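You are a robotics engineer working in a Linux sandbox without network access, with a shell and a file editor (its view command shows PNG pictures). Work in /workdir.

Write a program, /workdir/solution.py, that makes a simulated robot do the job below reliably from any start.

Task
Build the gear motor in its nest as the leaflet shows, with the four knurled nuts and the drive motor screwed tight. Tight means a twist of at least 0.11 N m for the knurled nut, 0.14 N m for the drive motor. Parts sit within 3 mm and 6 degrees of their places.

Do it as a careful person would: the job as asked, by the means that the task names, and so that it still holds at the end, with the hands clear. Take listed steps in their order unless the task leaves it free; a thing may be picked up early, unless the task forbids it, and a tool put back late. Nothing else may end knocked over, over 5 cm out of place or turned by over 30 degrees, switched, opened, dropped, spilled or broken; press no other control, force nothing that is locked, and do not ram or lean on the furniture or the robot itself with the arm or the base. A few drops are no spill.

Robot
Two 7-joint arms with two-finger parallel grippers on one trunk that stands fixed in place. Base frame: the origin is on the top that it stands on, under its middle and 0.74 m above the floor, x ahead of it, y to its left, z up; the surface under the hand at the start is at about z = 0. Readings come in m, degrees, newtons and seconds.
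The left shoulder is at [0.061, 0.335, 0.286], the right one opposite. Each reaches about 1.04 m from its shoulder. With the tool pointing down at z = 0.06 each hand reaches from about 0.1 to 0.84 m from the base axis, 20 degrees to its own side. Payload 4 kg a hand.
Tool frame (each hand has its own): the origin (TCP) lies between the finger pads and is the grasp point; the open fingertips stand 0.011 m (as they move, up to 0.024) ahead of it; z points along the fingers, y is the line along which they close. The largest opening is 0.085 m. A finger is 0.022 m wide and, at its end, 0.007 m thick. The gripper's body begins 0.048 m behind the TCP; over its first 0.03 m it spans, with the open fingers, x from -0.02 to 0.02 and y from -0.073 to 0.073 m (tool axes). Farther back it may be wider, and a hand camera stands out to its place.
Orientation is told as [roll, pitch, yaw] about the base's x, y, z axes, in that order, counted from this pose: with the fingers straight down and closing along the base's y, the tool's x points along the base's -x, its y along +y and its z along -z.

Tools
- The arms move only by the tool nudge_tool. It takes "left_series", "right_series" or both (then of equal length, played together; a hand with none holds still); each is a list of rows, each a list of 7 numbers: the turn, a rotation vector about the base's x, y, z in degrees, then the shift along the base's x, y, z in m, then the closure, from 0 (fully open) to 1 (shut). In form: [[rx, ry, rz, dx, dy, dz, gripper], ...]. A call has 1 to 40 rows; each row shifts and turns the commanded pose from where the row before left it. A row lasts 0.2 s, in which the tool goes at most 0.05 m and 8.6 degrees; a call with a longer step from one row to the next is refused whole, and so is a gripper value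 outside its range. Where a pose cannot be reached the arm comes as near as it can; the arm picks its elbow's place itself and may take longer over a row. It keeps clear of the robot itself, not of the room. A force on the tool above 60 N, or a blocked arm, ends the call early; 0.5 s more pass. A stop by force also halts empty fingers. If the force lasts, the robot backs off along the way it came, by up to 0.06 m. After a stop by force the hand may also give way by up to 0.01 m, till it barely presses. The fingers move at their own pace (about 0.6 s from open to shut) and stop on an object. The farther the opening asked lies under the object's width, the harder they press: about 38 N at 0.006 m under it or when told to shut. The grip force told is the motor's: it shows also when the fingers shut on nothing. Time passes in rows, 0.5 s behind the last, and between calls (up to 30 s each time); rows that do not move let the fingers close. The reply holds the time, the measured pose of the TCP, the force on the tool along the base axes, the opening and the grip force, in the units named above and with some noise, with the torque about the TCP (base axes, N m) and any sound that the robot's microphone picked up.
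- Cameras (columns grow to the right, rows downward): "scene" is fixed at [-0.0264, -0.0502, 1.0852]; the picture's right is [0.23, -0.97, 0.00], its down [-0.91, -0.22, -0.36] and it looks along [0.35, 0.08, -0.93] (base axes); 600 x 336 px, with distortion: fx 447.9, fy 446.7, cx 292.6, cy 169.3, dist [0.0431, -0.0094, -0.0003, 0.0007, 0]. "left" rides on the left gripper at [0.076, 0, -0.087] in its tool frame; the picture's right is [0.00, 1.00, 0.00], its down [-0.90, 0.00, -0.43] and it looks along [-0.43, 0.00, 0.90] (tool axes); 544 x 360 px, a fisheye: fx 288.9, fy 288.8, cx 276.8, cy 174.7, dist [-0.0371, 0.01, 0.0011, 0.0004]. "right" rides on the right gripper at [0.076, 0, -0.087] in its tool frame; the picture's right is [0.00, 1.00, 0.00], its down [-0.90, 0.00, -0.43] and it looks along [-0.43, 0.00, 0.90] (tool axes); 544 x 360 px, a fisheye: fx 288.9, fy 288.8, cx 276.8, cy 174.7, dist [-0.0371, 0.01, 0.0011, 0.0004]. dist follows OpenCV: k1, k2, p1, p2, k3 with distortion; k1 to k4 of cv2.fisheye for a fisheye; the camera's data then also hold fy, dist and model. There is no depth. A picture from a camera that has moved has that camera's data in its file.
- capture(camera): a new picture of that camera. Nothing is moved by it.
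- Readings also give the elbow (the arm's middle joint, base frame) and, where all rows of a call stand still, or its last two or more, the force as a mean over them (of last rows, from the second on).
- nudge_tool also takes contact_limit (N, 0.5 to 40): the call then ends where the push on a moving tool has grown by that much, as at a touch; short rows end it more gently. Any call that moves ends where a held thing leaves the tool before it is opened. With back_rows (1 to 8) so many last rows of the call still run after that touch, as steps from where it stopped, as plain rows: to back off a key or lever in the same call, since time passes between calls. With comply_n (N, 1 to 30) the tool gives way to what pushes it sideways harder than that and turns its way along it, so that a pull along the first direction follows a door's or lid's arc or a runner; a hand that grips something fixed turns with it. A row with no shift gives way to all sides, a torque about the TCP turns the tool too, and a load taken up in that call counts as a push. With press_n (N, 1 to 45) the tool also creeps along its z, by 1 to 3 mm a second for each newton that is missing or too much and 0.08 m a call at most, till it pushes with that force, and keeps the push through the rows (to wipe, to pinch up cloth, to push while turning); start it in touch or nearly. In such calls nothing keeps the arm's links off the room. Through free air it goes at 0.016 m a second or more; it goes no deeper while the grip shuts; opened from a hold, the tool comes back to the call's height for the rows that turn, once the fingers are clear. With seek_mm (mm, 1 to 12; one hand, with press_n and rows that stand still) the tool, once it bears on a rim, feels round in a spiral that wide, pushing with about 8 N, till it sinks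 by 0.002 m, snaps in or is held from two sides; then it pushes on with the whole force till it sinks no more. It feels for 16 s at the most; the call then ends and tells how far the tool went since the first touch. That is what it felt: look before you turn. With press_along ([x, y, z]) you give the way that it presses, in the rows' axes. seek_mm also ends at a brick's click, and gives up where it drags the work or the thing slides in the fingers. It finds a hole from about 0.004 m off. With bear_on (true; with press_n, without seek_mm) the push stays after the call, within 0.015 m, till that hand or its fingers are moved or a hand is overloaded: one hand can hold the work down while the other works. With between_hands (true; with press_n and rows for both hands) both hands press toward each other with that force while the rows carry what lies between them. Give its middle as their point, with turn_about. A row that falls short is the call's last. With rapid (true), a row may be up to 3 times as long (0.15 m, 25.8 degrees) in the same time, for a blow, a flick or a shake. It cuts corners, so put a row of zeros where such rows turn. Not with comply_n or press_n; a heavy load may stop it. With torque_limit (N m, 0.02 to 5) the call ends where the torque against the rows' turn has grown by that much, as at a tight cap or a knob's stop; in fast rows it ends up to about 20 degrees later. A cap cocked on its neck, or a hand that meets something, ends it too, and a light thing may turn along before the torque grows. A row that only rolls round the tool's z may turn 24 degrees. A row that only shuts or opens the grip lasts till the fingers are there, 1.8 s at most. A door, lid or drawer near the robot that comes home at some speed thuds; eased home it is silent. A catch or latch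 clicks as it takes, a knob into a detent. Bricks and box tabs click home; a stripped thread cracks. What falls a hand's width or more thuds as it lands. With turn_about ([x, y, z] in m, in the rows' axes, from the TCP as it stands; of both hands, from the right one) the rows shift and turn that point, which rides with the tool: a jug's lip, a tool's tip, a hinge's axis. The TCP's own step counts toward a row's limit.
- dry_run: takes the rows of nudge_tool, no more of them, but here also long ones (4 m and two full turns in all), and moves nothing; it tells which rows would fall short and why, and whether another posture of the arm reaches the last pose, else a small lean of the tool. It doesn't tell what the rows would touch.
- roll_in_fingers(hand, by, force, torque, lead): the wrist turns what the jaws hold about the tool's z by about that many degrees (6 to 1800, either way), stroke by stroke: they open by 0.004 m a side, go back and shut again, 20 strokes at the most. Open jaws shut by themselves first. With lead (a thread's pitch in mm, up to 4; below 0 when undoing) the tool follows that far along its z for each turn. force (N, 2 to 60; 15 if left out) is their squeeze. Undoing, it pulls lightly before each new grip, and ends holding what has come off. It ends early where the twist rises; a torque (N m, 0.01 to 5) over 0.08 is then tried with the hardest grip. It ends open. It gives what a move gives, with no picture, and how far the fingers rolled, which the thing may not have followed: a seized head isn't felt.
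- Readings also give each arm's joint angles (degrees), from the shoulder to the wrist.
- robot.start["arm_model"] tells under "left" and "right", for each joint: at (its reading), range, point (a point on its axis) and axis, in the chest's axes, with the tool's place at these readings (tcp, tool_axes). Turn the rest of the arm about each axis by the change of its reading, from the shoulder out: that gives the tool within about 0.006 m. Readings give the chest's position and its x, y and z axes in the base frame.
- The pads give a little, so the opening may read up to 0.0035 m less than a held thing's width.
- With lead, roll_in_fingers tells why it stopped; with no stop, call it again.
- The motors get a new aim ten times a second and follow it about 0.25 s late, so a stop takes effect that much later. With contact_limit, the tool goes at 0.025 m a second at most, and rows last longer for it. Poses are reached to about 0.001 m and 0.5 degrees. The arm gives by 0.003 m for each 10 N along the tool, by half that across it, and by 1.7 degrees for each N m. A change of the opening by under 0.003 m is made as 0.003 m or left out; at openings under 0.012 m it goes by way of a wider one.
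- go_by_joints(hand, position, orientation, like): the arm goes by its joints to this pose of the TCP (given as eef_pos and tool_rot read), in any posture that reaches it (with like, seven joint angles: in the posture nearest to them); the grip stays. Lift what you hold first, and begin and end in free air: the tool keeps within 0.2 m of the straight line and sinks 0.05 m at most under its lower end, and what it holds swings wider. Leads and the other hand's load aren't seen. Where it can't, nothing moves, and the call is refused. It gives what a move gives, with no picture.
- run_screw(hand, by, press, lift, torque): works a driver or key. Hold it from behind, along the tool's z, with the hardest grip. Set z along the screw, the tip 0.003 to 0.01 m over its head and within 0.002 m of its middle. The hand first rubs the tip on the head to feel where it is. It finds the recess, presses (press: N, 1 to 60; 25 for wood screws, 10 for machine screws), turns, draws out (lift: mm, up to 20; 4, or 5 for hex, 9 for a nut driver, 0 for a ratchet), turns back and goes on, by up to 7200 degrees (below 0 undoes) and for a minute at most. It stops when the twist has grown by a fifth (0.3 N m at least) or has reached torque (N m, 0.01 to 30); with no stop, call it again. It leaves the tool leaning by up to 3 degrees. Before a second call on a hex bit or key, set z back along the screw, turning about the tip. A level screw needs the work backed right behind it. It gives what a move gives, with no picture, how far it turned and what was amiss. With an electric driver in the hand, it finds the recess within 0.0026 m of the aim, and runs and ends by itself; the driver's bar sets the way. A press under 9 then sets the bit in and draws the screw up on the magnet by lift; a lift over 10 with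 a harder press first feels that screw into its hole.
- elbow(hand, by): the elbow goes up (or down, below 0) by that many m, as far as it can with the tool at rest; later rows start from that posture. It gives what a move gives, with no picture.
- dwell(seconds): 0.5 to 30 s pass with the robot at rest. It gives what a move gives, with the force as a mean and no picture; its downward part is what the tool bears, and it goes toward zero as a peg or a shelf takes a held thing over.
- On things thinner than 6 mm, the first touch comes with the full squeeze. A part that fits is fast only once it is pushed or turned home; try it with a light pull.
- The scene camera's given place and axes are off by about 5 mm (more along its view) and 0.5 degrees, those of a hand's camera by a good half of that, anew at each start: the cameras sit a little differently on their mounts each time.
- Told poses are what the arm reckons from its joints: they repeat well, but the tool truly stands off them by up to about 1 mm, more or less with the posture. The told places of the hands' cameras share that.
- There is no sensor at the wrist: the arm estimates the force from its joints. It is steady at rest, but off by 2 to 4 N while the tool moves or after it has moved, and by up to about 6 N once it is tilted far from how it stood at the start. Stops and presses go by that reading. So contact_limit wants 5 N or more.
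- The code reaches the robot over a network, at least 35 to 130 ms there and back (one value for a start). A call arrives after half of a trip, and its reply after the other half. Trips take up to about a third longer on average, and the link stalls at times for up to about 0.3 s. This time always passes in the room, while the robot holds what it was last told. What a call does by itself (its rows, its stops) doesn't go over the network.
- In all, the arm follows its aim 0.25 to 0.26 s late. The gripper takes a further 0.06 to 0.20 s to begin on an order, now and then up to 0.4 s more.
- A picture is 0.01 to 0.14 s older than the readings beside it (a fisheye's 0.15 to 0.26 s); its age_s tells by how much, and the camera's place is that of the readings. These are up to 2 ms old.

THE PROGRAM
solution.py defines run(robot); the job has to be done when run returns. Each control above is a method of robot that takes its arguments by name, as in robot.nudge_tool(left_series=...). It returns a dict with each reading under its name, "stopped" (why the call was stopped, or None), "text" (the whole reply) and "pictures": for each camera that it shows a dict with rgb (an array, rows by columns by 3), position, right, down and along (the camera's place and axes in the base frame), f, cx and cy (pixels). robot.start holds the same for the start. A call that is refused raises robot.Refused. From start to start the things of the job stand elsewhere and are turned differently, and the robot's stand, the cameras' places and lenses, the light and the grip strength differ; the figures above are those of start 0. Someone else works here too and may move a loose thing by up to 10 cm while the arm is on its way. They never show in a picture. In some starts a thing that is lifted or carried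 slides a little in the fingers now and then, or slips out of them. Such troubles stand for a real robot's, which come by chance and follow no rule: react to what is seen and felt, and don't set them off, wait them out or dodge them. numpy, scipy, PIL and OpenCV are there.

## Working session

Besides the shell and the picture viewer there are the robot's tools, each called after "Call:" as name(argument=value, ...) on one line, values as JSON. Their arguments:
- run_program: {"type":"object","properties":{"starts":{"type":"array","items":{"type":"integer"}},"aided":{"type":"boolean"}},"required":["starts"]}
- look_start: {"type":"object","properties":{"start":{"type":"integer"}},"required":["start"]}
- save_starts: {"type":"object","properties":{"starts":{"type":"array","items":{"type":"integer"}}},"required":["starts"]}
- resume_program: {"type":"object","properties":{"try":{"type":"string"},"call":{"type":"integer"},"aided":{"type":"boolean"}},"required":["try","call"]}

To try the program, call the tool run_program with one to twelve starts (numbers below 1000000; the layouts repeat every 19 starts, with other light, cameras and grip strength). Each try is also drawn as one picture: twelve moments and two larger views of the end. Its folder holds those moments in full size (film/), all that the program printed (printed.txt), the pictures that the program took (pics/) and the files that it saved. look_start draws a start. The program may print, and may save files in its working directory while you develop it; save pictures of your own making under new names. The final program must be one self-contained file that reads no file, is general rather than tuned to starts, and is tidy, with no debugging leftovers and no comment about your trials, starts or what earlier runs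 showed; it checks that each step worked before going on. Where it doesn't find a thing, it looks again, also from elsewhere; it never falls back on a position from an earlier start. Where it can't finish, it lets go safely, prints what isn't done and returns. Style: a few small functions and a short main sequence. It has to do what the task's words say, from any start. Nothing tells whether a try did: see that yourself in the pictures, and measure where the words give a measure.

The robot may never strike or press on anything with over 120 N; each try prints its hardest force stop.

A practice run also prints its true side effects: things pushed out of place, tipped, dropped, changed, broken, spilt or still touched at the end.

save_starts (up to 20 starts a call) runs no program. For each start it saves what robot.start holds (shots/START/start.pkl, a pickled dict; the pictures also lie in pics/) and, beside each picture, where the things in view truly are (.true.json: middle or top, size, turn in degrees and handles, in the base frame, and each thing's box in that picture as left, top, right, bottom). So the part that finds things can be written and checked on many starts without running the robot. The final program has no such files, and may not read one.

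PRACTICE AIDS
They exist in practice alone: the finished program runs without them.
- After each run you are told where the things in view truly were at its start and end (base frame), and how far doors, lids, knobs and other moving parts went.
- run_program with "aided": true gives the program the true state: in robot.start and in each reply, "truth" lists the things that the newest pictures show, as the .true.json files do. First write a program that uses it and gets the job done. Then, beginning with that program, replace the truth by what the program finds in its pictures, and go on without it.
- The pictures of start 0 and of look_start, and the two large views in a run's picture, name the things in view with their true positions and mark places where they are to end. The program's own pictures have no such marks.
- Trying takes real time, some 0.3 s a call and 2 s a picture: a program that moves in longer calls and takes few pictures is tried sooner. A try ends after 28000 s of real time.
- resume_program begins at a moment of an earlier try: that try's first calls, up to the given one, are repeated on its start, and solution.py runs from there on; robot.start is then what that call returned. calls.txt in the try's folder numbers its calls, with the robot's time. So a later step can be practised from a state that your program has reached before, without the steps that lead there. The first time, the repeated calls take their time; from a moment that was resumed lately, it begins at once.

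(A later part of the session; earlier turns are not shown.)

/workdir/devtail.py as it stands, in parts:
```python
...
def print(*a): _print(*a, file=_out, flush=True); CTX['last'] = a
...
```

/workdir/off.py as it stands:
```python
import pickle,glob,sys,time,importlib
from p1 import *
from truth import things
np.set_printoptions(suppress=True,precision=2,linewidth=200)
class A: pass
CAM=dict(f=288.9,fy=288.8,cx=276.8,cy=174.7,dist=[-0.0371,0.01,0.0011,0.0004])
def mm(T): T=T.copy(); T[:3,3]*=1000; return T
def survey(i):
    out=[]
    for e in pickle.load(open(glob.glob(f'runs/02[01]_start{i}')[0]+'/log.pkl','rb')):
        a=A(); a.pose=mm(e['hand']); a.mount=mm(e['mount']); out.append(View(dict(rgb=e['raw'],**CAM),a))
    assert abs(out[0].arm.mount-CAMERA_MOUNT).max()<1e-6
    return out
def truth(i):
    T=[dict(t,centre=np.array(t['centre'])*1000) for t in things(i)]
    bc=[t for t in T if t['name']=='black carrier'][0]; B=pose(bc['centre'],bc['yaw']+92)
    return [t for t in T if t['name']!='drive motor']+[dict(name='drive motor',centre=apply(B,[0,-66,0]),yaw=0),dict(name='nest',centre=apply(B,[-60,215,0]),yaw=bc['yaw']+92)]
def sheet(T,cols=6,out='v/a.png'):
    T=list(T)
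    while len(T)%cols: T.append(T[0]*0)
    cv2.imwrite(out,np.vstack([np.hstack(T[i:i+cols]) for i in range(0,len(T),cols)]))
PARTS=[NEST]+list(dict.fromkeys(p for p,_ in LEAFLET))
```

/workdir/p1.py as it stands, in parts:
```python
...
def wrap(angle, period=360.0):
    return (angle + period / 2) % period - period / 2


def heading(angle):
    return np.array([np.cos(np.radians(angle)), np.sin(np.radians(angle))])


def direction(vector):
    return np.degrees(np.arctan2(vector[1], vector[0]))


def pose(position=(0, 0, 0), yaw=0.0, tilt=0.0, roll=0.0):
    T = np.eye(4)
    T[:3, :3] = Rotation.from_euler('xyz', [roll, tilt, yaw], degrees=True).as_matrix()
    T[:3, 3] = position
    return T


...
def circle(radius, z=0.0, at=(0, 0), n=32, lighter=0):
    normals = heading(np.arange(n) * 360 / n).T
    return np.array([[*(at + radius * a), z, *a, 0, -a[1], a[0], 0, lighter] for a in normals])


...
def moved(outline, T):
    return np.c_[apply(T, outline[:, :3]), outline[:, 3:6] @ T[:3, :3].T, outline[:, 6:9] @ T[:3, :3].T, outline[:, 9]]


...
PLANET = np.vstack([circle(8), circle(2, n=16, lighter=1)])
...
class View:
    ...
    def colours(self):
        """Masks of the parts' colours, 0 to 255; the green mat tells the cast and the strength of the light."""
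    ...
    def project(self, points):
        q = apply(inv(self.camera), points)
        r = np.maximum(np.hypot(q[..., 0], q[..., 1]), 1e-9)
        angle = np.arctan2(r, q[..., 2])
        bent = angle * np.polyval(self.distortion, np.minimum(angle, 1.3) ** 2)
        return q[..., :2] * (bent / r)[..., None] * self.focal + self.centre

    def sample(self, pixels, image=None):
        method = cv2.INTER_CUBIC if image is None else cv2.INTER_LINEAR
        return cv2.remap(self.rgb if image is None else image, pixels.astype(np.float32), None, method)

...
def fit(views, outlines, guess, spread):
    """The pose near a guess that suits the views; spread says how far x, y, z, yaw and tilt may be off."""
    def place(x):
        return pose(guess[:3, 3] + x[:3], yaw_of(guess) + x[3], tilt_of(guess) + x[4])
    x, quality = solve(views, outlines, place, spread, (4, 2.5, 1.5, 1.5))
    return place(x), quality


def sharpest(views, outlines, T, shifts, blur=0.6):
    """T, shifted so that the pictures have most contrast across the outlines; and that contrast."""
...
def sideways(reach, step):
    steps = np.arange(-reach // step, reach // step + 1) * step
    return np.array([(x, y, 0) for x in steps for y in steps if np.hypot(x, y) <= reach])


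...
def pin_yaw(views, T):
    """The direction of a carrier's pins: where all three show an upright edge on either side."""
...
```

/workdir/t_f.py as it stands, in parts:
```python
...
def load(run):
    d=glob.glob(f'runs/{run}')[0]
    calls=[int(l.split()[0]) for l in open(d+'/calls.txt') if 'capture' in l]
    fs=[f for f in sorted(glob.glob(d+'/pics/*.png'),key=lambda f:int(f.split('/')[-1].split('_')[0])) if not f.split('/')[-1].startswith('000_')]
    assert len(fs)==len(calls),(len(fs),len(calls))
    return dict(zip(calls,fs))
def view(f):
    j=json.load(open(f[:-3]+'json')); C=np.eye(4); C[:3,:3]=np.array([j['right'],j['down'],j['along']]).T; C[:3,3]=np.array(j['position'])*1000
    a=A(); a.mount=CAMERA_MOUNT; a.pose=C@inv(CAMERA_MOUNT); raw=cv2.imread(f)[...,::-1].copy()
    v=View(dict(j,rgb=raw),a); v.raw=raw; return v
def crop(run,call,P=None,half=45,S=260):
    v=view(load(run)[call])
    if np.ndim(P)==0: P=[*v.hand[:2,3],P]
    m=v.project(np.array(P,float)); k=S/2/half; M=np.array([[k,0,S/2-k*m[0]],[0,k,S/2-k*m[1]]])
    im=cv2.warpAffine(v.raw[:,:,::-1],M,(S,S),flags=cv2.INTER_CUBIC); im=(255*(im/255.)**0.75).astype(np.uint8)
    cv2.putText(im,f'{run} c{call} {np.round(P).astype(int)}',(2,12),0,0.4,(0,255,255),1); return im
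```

View /workdir/runs/040_start46/film.png

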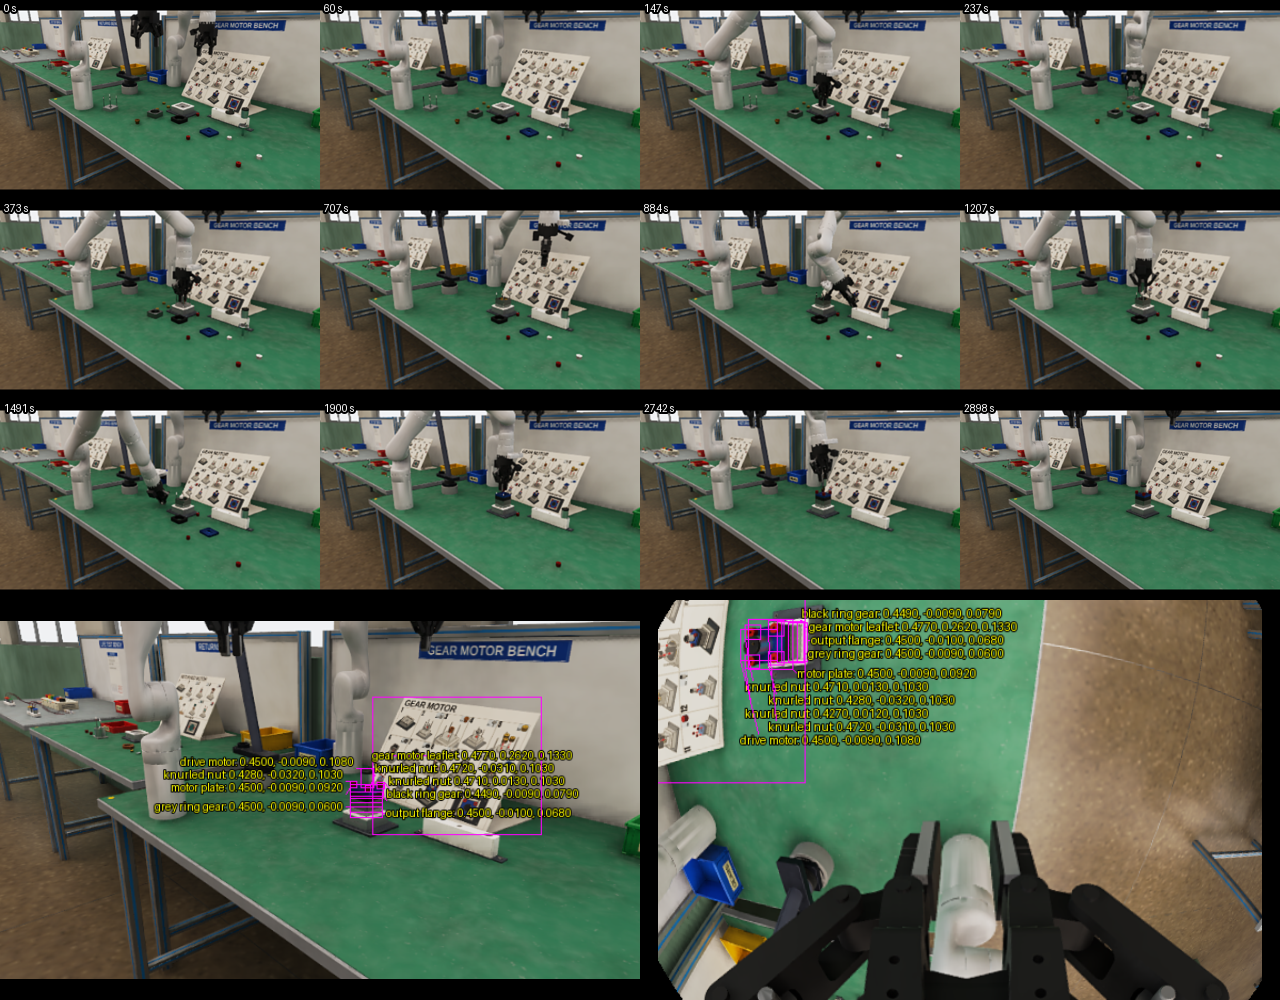

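```bash
cd /workdir && python - <<'E'
import cv2,glob,numpy as np
T=[]
for s in range(42,54):
    im=cv2.imread(f'runs/040_start{s}/film.png')[620:980,0:640]
    f=sorted(glob.glob(f'runs/040_start{s}/film/*'))
    if s==42: print([x.split('/')[-1] for x in f])
    im=cv2.resize(im,(480,270)); cv2.putText(im,str(s),(4,262),0,0.8,(0,255,255),2); T.append(im)
cv2.imwrite('v/end40.png',np.vstack([np.hstack(T[i:i+4]) for i in range(0,12,4)]))
E
ls start0/pics; ls shots/0 shots/0/pics 2>/dev/null; python - <<'E'
import json,glob
f=[x for x in glob.glob('/workdir/shots/0/**/*.true.json',recursive=True)][0]
d=json.load(open(f)); print(type(d), list(d)[:10] if isinstance(d,dict) else len(d))
things=d if isinstance(d,list) else next(v for v in d.values() if isinstance(v,list))
for t in things:
    if 'carrier' in t['name'] or 'white' in t['name']: print(t)
E
awk '{print $4}' runs/040_start44/calls.txt | sort | uniq -c; cat runs/040_start44/printed.txt | head -3
```

```text
['00_0s.png', '01_41s.png', '02_96s.png', '03_148s.png', '04_238s.png', '05_331s.png', '06_509s.png', '07_702s.png', '08_870s.png', '09_1032s.png', '10_1275s.png', '11_1472s.png']
000_left.json
000_left.png
000_right.json
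000_right.png
000_scene.json
000_scene.png
shots/0:
pics
start.pkl

shots/0/pics:
000_left.json
000_left.png
000_left.true.json
000_right.json
000_right.png
000_right.true.json
000_scene.json
000_scene.png
000_scene.true.json
<class 'dict'> ['time_s', 'things']
{'name': 'output carrier', 'centre': [0.249, 0.065, 0.027], 'size': [0.038, 0.038, 0.053], 'yaw': -43.0, 'tilt': 0, 'foot_top_z': [0.0, 0.053], 'box': [269, 203, 284, 218]}
{'name': 'black carrier', 'centre': [0.4, -0.215, 0.049], 'size': [0.038, 0.038, 0.024], 'yaw': -92.0, 'tilt': 0, 'foot_top_z': [0.037, 0.061], 'box': [394, 171, 410, 186]}
{'name': 'white planet gear', 'centre': [0.38, 0.078, 0.005], 'size': [0.016, 0.015, 0.01], 'yaw': -46.0, 'tilt': 0, 'foot_top_z': [0.0, 0.01], 'box': [282, 162, 289, 169]}
{'name': 'white planet gear', 'centre': [0.353, -0.272, 0.005], 'size': [0.016, 0.015, 0.01], 'yaw': 84.0, 'tilt': 0, 'foot_top_z': [0.0, 0.01], 'box': [415, 203, 422, 210]}
{'name': 'white planet gear', 'centre': [0.188, -0.28, 0.005], 'size': [0.016, 0.015, 0.01], 'yaw': -100.0, 'tilt': 0, 'foot_top_z': [0.0, 0.01], 'box': [408, 268, 416, 276]}
    136 capture
     28 dry_run
    136 dwell
     12 go_by_joints
    627 nudge_tool
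     16 roll_in_fingers
in place: output flange
in place: bronze bush
in place: output carrier
```

View /workdir/v/end40.png

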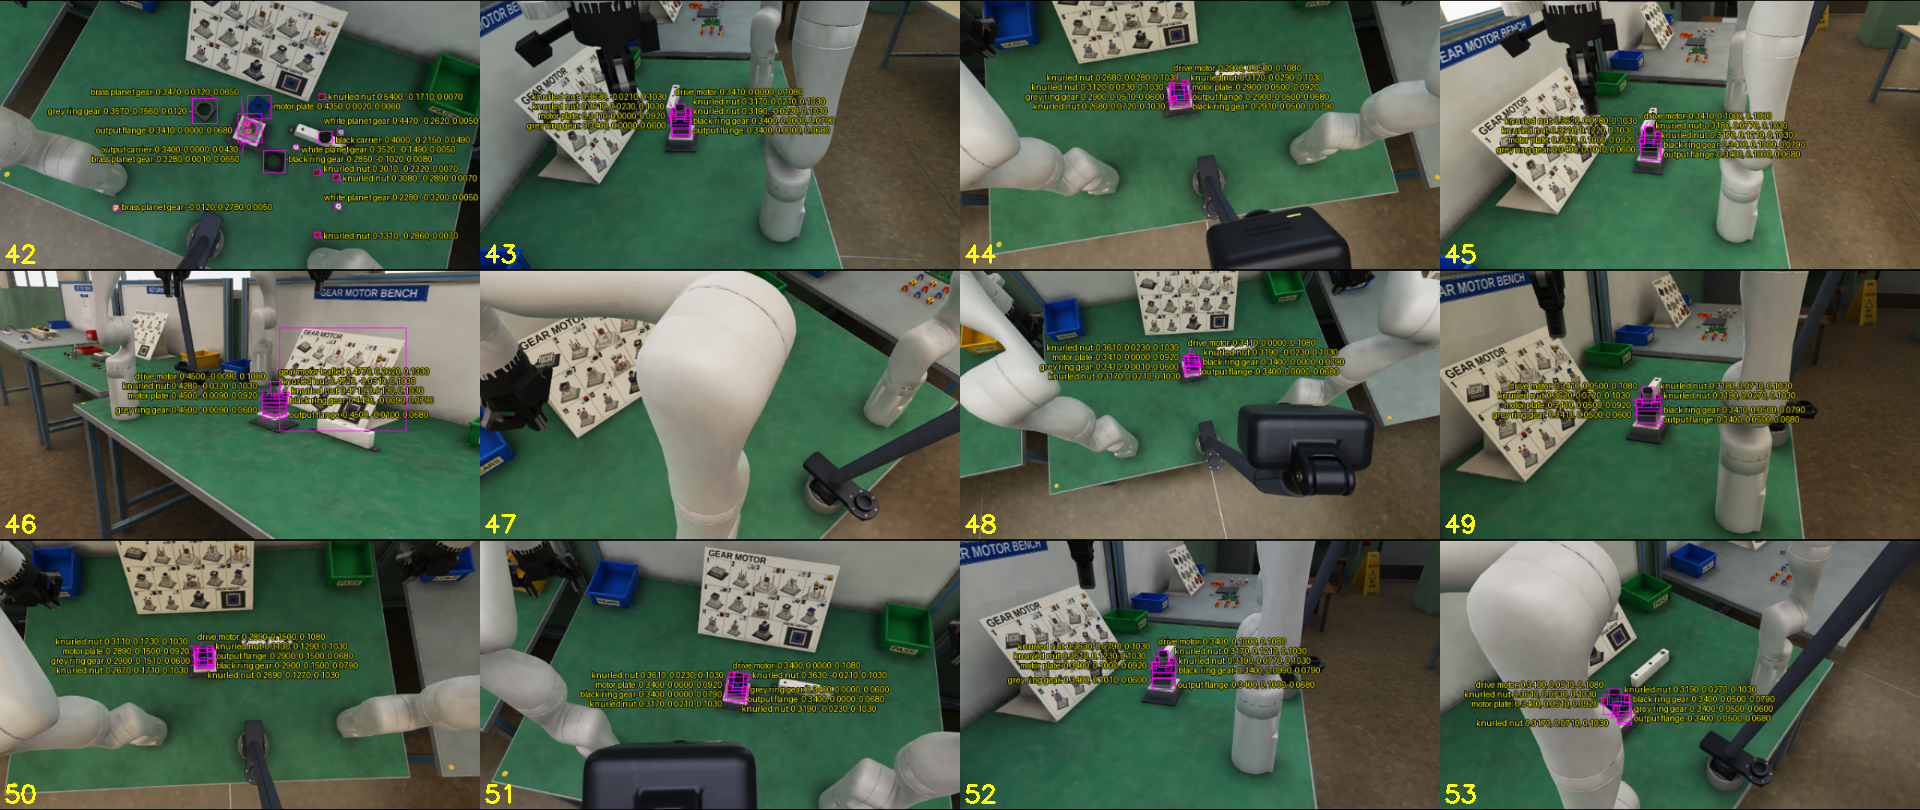

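View /workdir/start0/pics/000_scene.png

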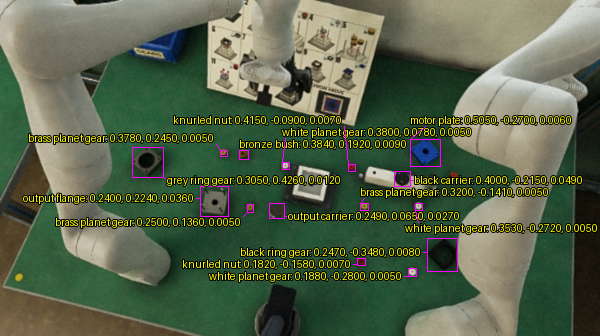

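```bash
cd /workdir && cat t_f.py | head -30; ls runs/040_start45/pics | tail -4; cat runs/040_start45/pics/$(ls runs/040_start45/pics | grep json | tail -1); echo; for d in runs/030_*; do echo $d $(grep -o 'spin [-0-9.]*' $d/log.txt | awk '{print $2}' | tr '\n' ' '); done; python - <<'E'
import cv2,glob,numpy as np
f=sorted(glob.glob('/workdir/runs/040_start46/film/*')); print([x.split('/')[-1] for x in f])
a=[cv2.imread(f[i]) for i in (1,5,7,11)]; print(a[0].shape)
cv2.imwrite('/workdir/v/leaf46.png',np.vstack([np.hstack(a[:2]),np.hstack([a[3],cv2.addWeighted(a[0],.5,a[3],.5,0)])]))
E
```

```text
# crops from the pictures of a run without a log: python t_f.py "run:call:x,y,z" ...
from off import *
import json
def load(run):
    d=glob.glob(f'runs/{run}')[0]
    calls=[int(l.split()[0]) for l in open(d+'/calls.txt') if 'capture' in l]
    fs=[f for f in sorted(glob.glob(d+'/pics/*.png'),key=lambda f:int(f.split('/')[-1].split('_')[0])) if not f.split('/')[-1].startswith('000_')]
    assert len(fs)==len(calls),(len(fs),len(calls))
    return dict(zip(calls,fs))
def view(f):
    j=json.load(open(f[:-3]+'json')); C=np.eye(4); C[:3,:3]=np.array([j['right'],j['down'],j['along']]).T; C[:3,3]=np.array(j['position'])*1000
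    a=A(); a.mount=CAMERA_MOUNT; a.pose=C@inv(CAMERA_MOUNT); raw=cv2.imread(f)[...,::-1].copy()
    v=View(dict(j,rgb=raw),a); v.raw=raw; return v
def crop(run,call,P=None,half=45,S=260):
    v=view(load(run)[call])
    if np.ndim(P)==0: P=[*v.hand[:2,3],P]
    m=v.project(np.array(P,float)); k=S/2/half; M=np.array([[k,0,S/2-k*m[0]],[0,k,S/2-k*m[1]]])
    im=cv2.warpAffine(v.raw[:,:,::-1],M,(S,S),flags=cv2.INTER_CUBIC); im=(255*(im/255.)**0.75).astype(np.uint8)
    cv2.putText(im,f'{run} c{call} {np.round(P).astype(int)}',(2,12),0,0.4,(0,255,255),1); return im
962_left.json
962_left.png
971_left.json
971_left.png
{"position": [0.4173, 0.1008, 0.2638], "right": [-0.003, -1.0, -0.0026], "down": [-0.9007, 0.0016, 0.4343], "along": [-0.4343, 0.0037, -0.9007], "f": 288.9, "cx": 276.8, "cy": 174.7, "fy": 288.8, "dist": [-0.0371, 0.01, 0.0011, 0.0004], "model": "fisheye", "age_s": 0.236}
runs/030_start19 0.0 0.0 -0.9 -0.9 -0.9 -0.4 0.6 0.5 0.5 3.3 3.6 2.2 1.5 1.5 1.5
runs/030_start20 0.0 0.0 0.4 -0.0 0.1 0.1 0.1 4.1 3.3 2.7 1.8 1.8 1.8
runs/030_start21 0.0 0.0 3.1 3.1 3.1 1.4 1.1 1.5 1.5 -3.4 -3.4 -3.4 -2.8 -2.8 -2.8
runs/030_start22 0.0 0.0 0.1 0.3 1.0 0.9 0.9 4.1 3.0 1.1 0.6 0.6 0.6
runs/030_start23 0.0 0.0 1.4 1.9 2.0 1.5 1.5 -2.9 -2.7 -1.2 -1.1 -1.1 -1.1
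runs/030_start24 0.0 0.0 -1.1 -0.8 -1.5 -1.6 -1.6 -1.4 -1.9 -1.7 -2.0 -2.0 -2.0
runs/030_start25 0.0 0.0 -0.7 -1.4 -0.5 0.0 0.0 -0.7 -0.5 -0.4 -0.7 -0.7 -0.7
runs/030_start26 0.0 0.0 -0.8 -1.2 -1.4 -0.3 -0.3 7.7 6.7 5.4
runs/030_start27 0.0 0.0 3.8 2.7 2.4 2.0 2.0 -0.5 -0.2 -1.4 -0.9 -0.9 -0.9
runs/030_start28 0.0 0.0 -0.0 -0.0 -0.0 0.6 0.4 0.3 0.3 -0.3 0.5 1.9 0.7 0.7 0.7
runs/030_start29 0.0 0.0 -0.9 -0.7 -0.3 -0.6 -0.6 0.6 0.7 1.6 1.5 1.5 1.5
runs/030_start30 0.0 0.0 -1.5 -1.5 -1.5 -1.5 -1.5 -1.5 0.2 0.2 0.2 0.8 0.6 -0.0 0.3 0.3 0.3
['00_0s.png', '01_60s.png', '02_147s.png', '03_237s.png', '04_373s.png', '05_707s.png', '06_884s.png', '07_1207s.png', '08_1491s.png', '09_1900s.png', '10_2742s.png', '11_2898s.png']
(400, 640, 3)
```

View /workdir/v/leaf46.png

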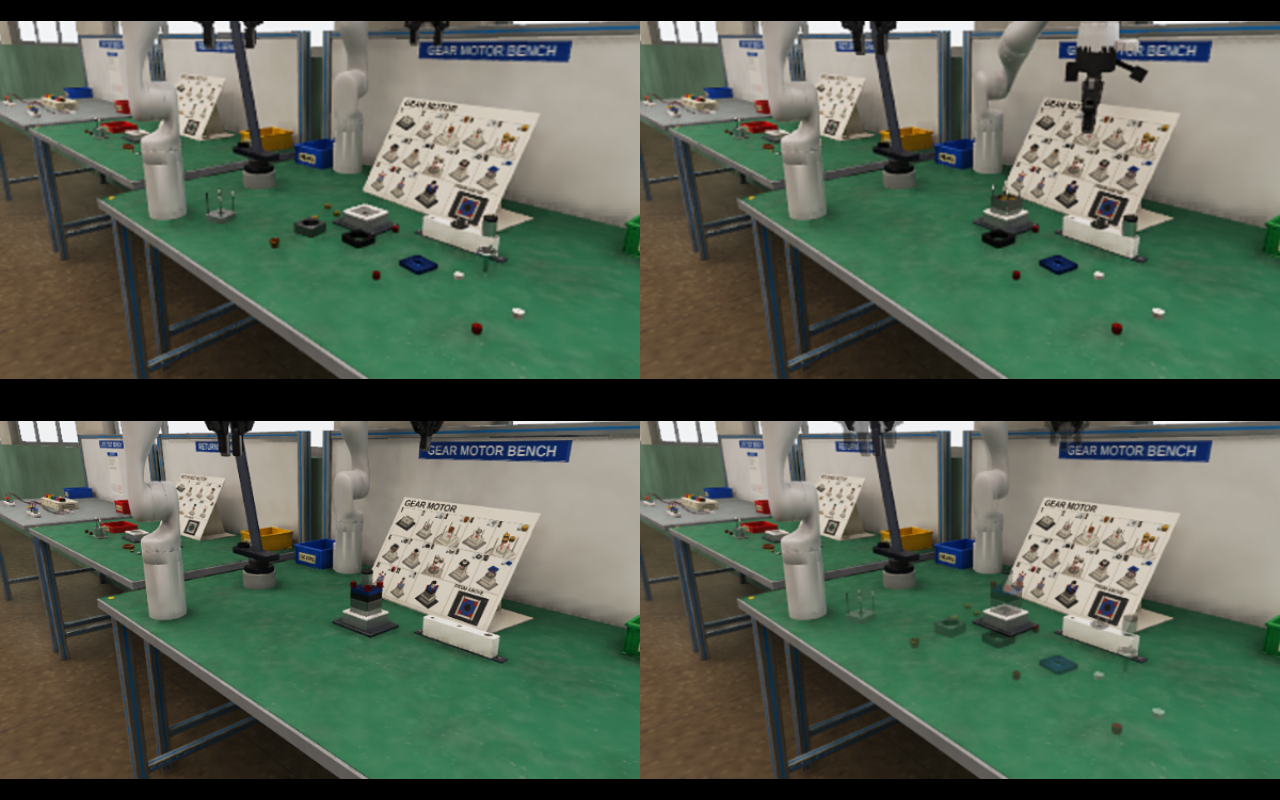

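```bash
cd /workdir && cat > t_spin.py <<'E'
from t_f import *
N={43:(340.5,0),44:(290,50.5),45:(340,100.5),46:(450,-9),47:(340,99.5),48:(341,0),49:(341,50),50:(290,150),51:(340,0),52:(340,100),53:(340,50.5)}
tiles=[]
for s,c in N.items():
    fs=load(f'040_start{s}'); out=[]; last=None
    for call,f in fs.items():
        if call<330: continue
        v=view(f); h=v.hand[:3,3]
        if norm(h[:2]-c)<4 and abs(h[2]-(32.3+55+60))<1.3: out.append((call,v))
    vs=[v for _,v in out[-2:]]
    best=[]
    for a in np.arange(-30,30.1,0.5):
        base=90 if s==46 else 0
        o=np.vstack([moved(PLANET[32:],pose((*(13*heading(a+base+k)),0))) for k in (60,180,300)])
        T,sc=sharpest(vs,[o]*len(vs),pose((*c,32.3+53.4)),sideways(2,0.5)); best.append((sc,a,T))
    sc,a,T=max(best,key=lambda b:b[0]); print(s,[k for k,_ in out[-2:]],'spin with the black ring on: %.1f'%a)
    if s in (45,50,51): tiles+=[crop(f'040_start{s}',k,[*c,86],70,300) for k,_ in out[-2:]]
sheet(tiles,6)
E
python t_spin.py
```

```text
43 [712, 715] spin with the black ring on: -4.5
44 [689, 692] spin with the black ring on: 26.5
45 [668, 671] spin with the black ring on: 8.0
46 [485] spin with the black ring on: 1.0
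47 [673, 676] spin with the black ring on: -0.5
48 [855, 858] spin with the black ring on: 26.0
49 [692, 695] spin with the black ring on: 1.0
50 [477, 654] spin with the black ring on: 2.0
51 [623, 792] spin with the black ring on: 19.0
52 [787, 790] spin with the black ring on: 1.5
53 [717, 720] spin with the black ring on: 24.5
```

View /workdir/v/a.png

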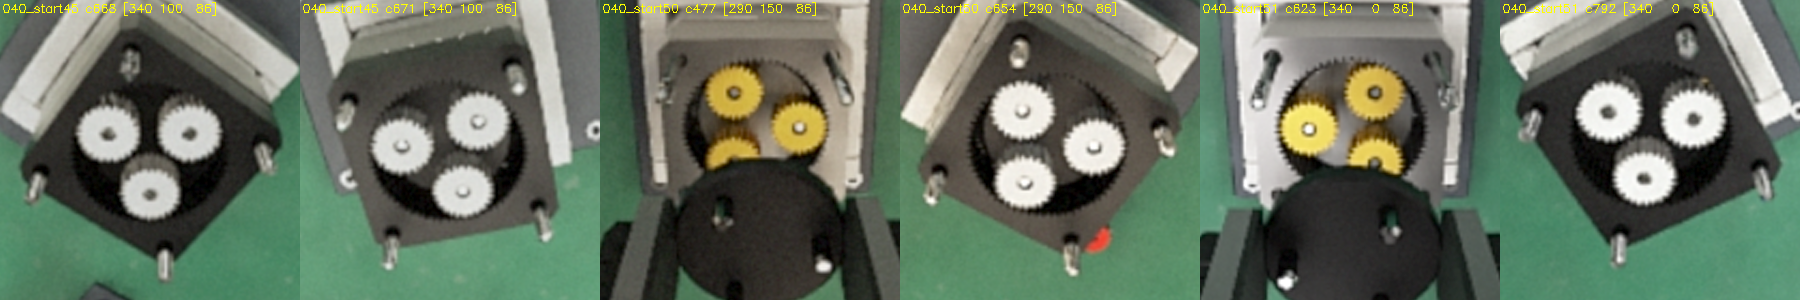

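```bash
cd /workdir && cat > t_spin.py <<'E'
from t_f import *
N={43:(340.5,0),44:(290,50.5),45:(340,100.5),46:(450,-9),47:(340,99.5),48:(341,0),49:(341,50),50:(290,150),51:(340,0),52:(340,100),53:(340,50.5)}
for s,c in N.items():
    fs=load(f'040_start{s}'); base=90 if s==46 else 0; pins=[]; ring=[]
    for call,f in fs.items():
        if call<330: continue
        j=json.load(open(f[:-3]+'json'))
        if norm(np.array(j['position'][:2])*1000-c)>100: continue
        v=view(f); h=v.hand[:3,3]
        if norm(h[:2]-c)>5: continue
        w=[v.sample(v.project(np.array([[(*(c+13*heading(base+k)+5*heading(b)),32.3+53.4) for b in range(0,360,30)]])),v.colours['white']).mean() for k in (60,180,300)]
        if min(w)>150 and 140<h[2]<156: ring.append((call,v))
    res=[]
    for call,v in ring:
        best=max((sharpest([v],[np.vstack([circle(7.8,at=13*heading(a+base+k),lighter=-1) for k in (60,180,300)])],pose((*c,32.3+53.4)),sideways(3,0.5),1.0)[1],a) for a in np.arange(-30,30.1,0.5))
        res.append(f'c{call}:{best[1]:.1f}')
    print(s,*res)
E
python t_spin.py
```

```text
43 c712:0.5 c715:0.0
44 c692:-3.0
45 c668:12.0 c671:12.5
46 c1074:-0.5
47 c673:4.0 c676:4.0
48 c858:-1.5
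49 c692:3.0 c695:3.5
50 c654:8.0 c657:7.5
51
52 c787:5.5 c790:4.0
53
```

```bash
cd /workdir && cat > t_spin2.py <<'E'
from t_f import *
N={43:(340.5,0),44:(290,50.5),45:(340,100.5),47:(340,99.5),49:(341,50),50:(290,150),52:(340,100)}
for s,c in N.items():
    fs=load(f'040_start{s}'); groups={}
    for call,f in fs.items():
        if not 200<call<720: continue
        j=json.load(open(f[:-3]+'json'))
        if norm(np.array(j['position'][:2])*1000-c)>100: continue
        v=view(f); h=v.hand[:3,3]
        for name,top in (('output',27),('black',43.2)):
            if norm(h[:2]-c)<3 and abs(h[2]-(32.3+top+60))<1.5: groups.setdefault((name,top),[]).append((call,v))
    out=[]
    for (name,top),g in groups.items():
        vs=[v for _,v in g]; T=pose((*c,32.3+top)); T,_=fit(vs,[circle(18.6,n=48)]*len(vs),T,(2,2,0,0,0))
        out.append(f'{name} {[k for k,_ in g]} spin {wrap(pin_yaw(vs,T)-60,120):.1f}')
    print(s,*out,sep=' | ')
E
python t_spin2.py
```

```text
43 | output [272, 275] spin 0.2 | black [544, 547, 550, 553] spin 1.8
44 | output [307] spin -15.5 | black [523, 526, 529, 532, 715] spin -35.2
45 | output [271, 274] spin 0.8 | black [484, 487, 490, 493, 690] spin 2.8
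47 | output [300] spin 11.5 | black [527, 530, 533, 536, 695] spin 0.5
49 | output [259] spin 1.0 | black [442, 445, 448, 451, 713] spin 0.5
50 | black [500, 503, 506] spin 7.0
52 | output [378] spin 1.0 | black [647, 650, 653, 656] spin -10.8
```

```bash
cd /workdir && cat > t_spin3.py <<'E'
from t_f import *
N={44:(290,50.5),45:(340,100.5),47:(340,99.5),49:(341,50),50:(290,150),52:(340,100)}
tiles=[]
for s,c in N.items():
    fs=load(f'040_start{s}'); g=[]; pl=[]
    for call,f in fs.items():
        if not 400<call<800: continue
        j=json.load(open(f[:-3]+'json'))
        if norm(np.array(j['position'][:2])*1000-c)>110: continue
        v=view(f); h=v.hand[:3,3]
        if norm(h[:2]-c)<3 and abs(h[2]-(32.3+43.2+60))<2.5 and not pl: g.append((call,v))
        if 9<norm(h[:2]-c)<17 and abs(h[2]-(32.3+53.4+60))<2.5 and g: pl.append((call,v))
    vs=[v for _,v in g[:4]]; T,_=fit(vs,[circle(18.6,n=48)]*len(vs),pose((*c,75.5)),(2,2,0,0,0))
    out=[f'carrier {[k for k,_ in g[:4]]} {wrap(pin_yaw(vs,T)-60,120):.1f}']
    for i in range(0,len(pl)-1,2):
        vs=[v for _,v in pl[i:i+2]]; P,_=sharpest(vs,[PLANET]*2,pose((*vs[0].hand[:2,3],85.7)),sideways(4,0.5)); P,q=fit(vs,[PLANET]*2,P,(1,1,1,0,0))
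        out.append(f'c{pl[i][0]} {wrap(direction(P[:2,3]-T[:2,3])-60,120):.1f} (aimed {wrap(direction(vs[0].hand[:2,3]-T[:2,3])-60,120):.1f}, q{q:.2f})')
    print(s,*out,sep=' | ')
E
python t_spin3.py
```

```text
44 | carrier [523, 526, 529, 532] -35.2 | c549 8.6 (aimed -3.1, q0.29) | c562 0.2 (aimed 0.9, q0.54) | c589 -18.1 (aimed -0.1, q0.64) | c609 9.6 (aimed 5.1, q0.35)
45 | carrier [484, 487, 490, 493] 3.0 | c508 10.8 (aimed 13.9, q0.52) | c522 17.6 (aimed 14.7, q0.60) | c581 12.4 (aimed 8.6, q0.64) | c625 0.3 (aimed 0.8, q0.55)
47 | carrier [527, 530, 533, 536] 0.5 | c552 5.0 (aimed -4.0, q0.46) | c566 -14.8 (aimed -2.0, q0.65) | c600 17.3 (aimed 8.5, q0.61) | c620 -4.6 (aimed -6.0, q0.38)
49 | carrier [442, 445, 448, 451] 0.5 | c468 2.7 (aimed -8.4, q0.40) | c486 -12.6 (aimed -8.1, q0.55) | c522 -2.6 (aimed 5.7, q0.45) | c543 -5.2 (aimed -0.5, q0.43)
50 | carrier [497, 500, 503, 506] 4.0 | c531 1.5 (aimed 0.9, q0.78) | c551 2.4 (aimed 3.3, q0.51) | c564 5.7 (aimed -0.6, q0.64)
52 | carrier [647, 650, 653, 656] -10.8 | c675 14.9 (aimed 4.0, q0.30) | c690 -8.8 (aimed -0.6, q0.62) | c715 -0.9 (aimed 0.5, q0.46) | c736 -10.9 (aimed 0.4, q0.45)
```

```bash
cd /workdir && cmp solution.py runs/040_start53/solution.py && echo same as tested && grep -n -i -E 'open\(|pickle|truth|debug|trial|start [0-9]|earlier run' solution.py; cat > t_ev.py <<'E'
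from t_f import *
for s,lo,hi in ((49,540,700),(46,560,1080)):
    fs=load(f'040_start{s}'); L=[l.split() for l in open(f'runs/040_start{s}/calls.txt')]
    print(s,'joints',[int(l[0]) for l in L if l[3]=='go_by_joints' and lo<int(l[0])<hi])
    print('  ',' '.join(f"{c}{f.split('_')[-1][0]}:{','.join(str(int(x)) for x in view(f).hand[:3,3])}" for c,f in fs.items() if lo<c<hi and view(f).hand[2,3]<250))
E
python t_ev.py
```

```text
same as tested
49 joints [582, 593, 594]
   543l:347,36,144 560l:347,37,144 563l:347,36,145 567l:503,-32,162 570l:465,-42,60 659l:505,-35,164 662l:468,-43,60 666l:506,-37,162 669l:467,-43,61 678l:340,48,138 692l:341,49,147 695l:340,48,147
46 joints [612, 613, 614, 704, 854, 864, 874, 875, 876, 990]
   561l:516,55,163 564l:541,96,111 575r:475,-16,128 578r:540,93,134 588l:531,79,171 591l:542,98,89 603r:476,-15,127 606r:540,92,134 675r:673,-81,152 678r:749,-82,54 682r:676,-101,153 685r:750,-82,54 709r:280,-34,169 712r:301,1,54 725r:439,-1,144 810r:440,-1,145 813r:440,-2,144 817r:477,-15,129 820r:541,93,135 830r:531,47,164 833r:544,93,110 869r:280,-34,169 872r:298,0,54 935r:184,-36,168 938r:203,-1,54 942r:183,-36,168 945r:204,-1,55 956r:451,-22,144 965r:451,-22,145 968r:451,-22,145 972r:761,-124,119 975r:876,-125,54 994l:279,35,168 997l:300,1,54 1009l:461,-1,145 1024l:461,-2,145 1027l:460,-1,144 1031l:513,-55,162 1034l:509,-94,60 1043l:450,-7,137 1074l:450,-7,145 1077l:450,-7,145
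```

```bash
cd /workdir && python - <<'E'
from t_f import *
T=[crop('040_start49',570,[465,-41,12],80,300),crop('040_start49',662,[465,-41,12],80,300),
   crop('040_start46',606,[546,104,8],60,300),crop('040_start46',833,[546,104,8],60,300),
   crop('040_start46',872,[300,0,8],70,300),crop('040_start46',938,[203,-1,8],70,300)]
sheet(T,6)
E
sed -n '574,584p' runs/040_start49/calls.txt | tr '\n' ';'; echo; sed -n '845,877p' runs/040_start46/calls.txt | tr '\n' ';'
```

```text
574 864.7 s nudge_tool;575 865.6 s nudge_tool;576 866.6 s nudge_tool;577 867.5 s nudge_tool;578 869.3 s nudge_tool;579 870.9 s nudge_tool;580 872.3 s nudge_tool;581 874.4 s nudge_tool;582 880.3 s go_by_joints;583 885.3 s nudge_tool;584 886.2 s nudge_tool;
845 1272.3 s nudge_tool;846 1273.4 s nudge_tool;847 1274.4 s nudge_tool;848 1275.4 s nudge_tool;849 1276.4 s nudge_tool;850 1276.6 s dry_run;851 1276.8 s dry_run;852 1283.4 s nudge_tool;853 1284.2 s nudge_tool;854 1287.1 s go_by_joints;855 1287.3 s dry_run;856 1291.8 s nudge_tool;857 1292.8 s nudge_tool;858 1293.8 s nudge_tool;859 1297.8 s nudge_tool;860 1298.9 s nudge_tool;861 1300.0 s nudge_tool;862 1301.2 s nudge_tool;863 1304.3 s nudge_tool;864 1307.6 s go_by_joints;865 1308.2 s dry_run;866 1309.6 s nudge_tool;867 1313.6 s nudge_tool;868 1314.7 s dwell;869 1314.9 s capture;870 1316.6 s nudge_tool;871 1317.8 s dwell;872 1317.9 s capture;873 1320.5 s nudge_tool;874 1322.8 s go_by_joints;875 1324.0 s go_by_joints;876 1324.8 s go_by_joints;877 1326.8 s nudge_tool;
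```

View /workdir/v/a.png

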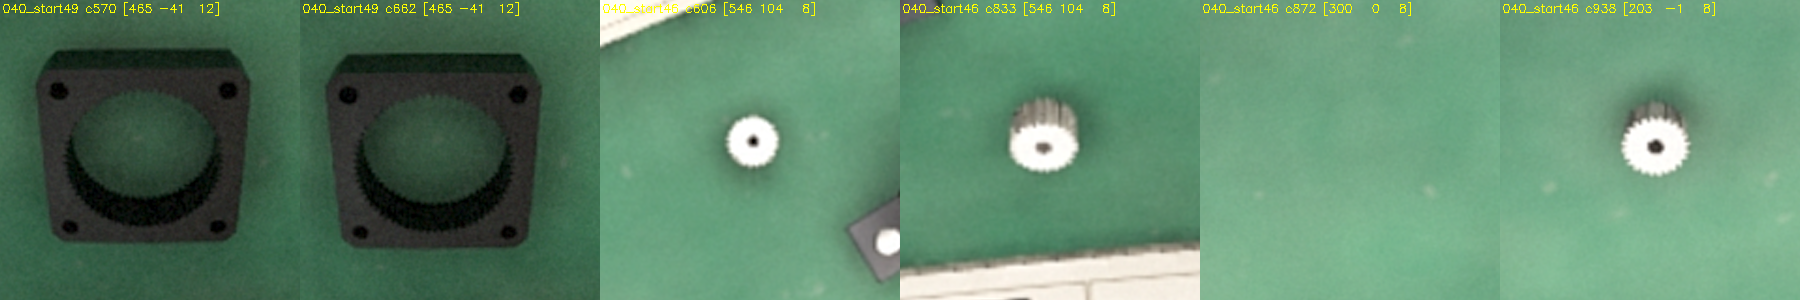

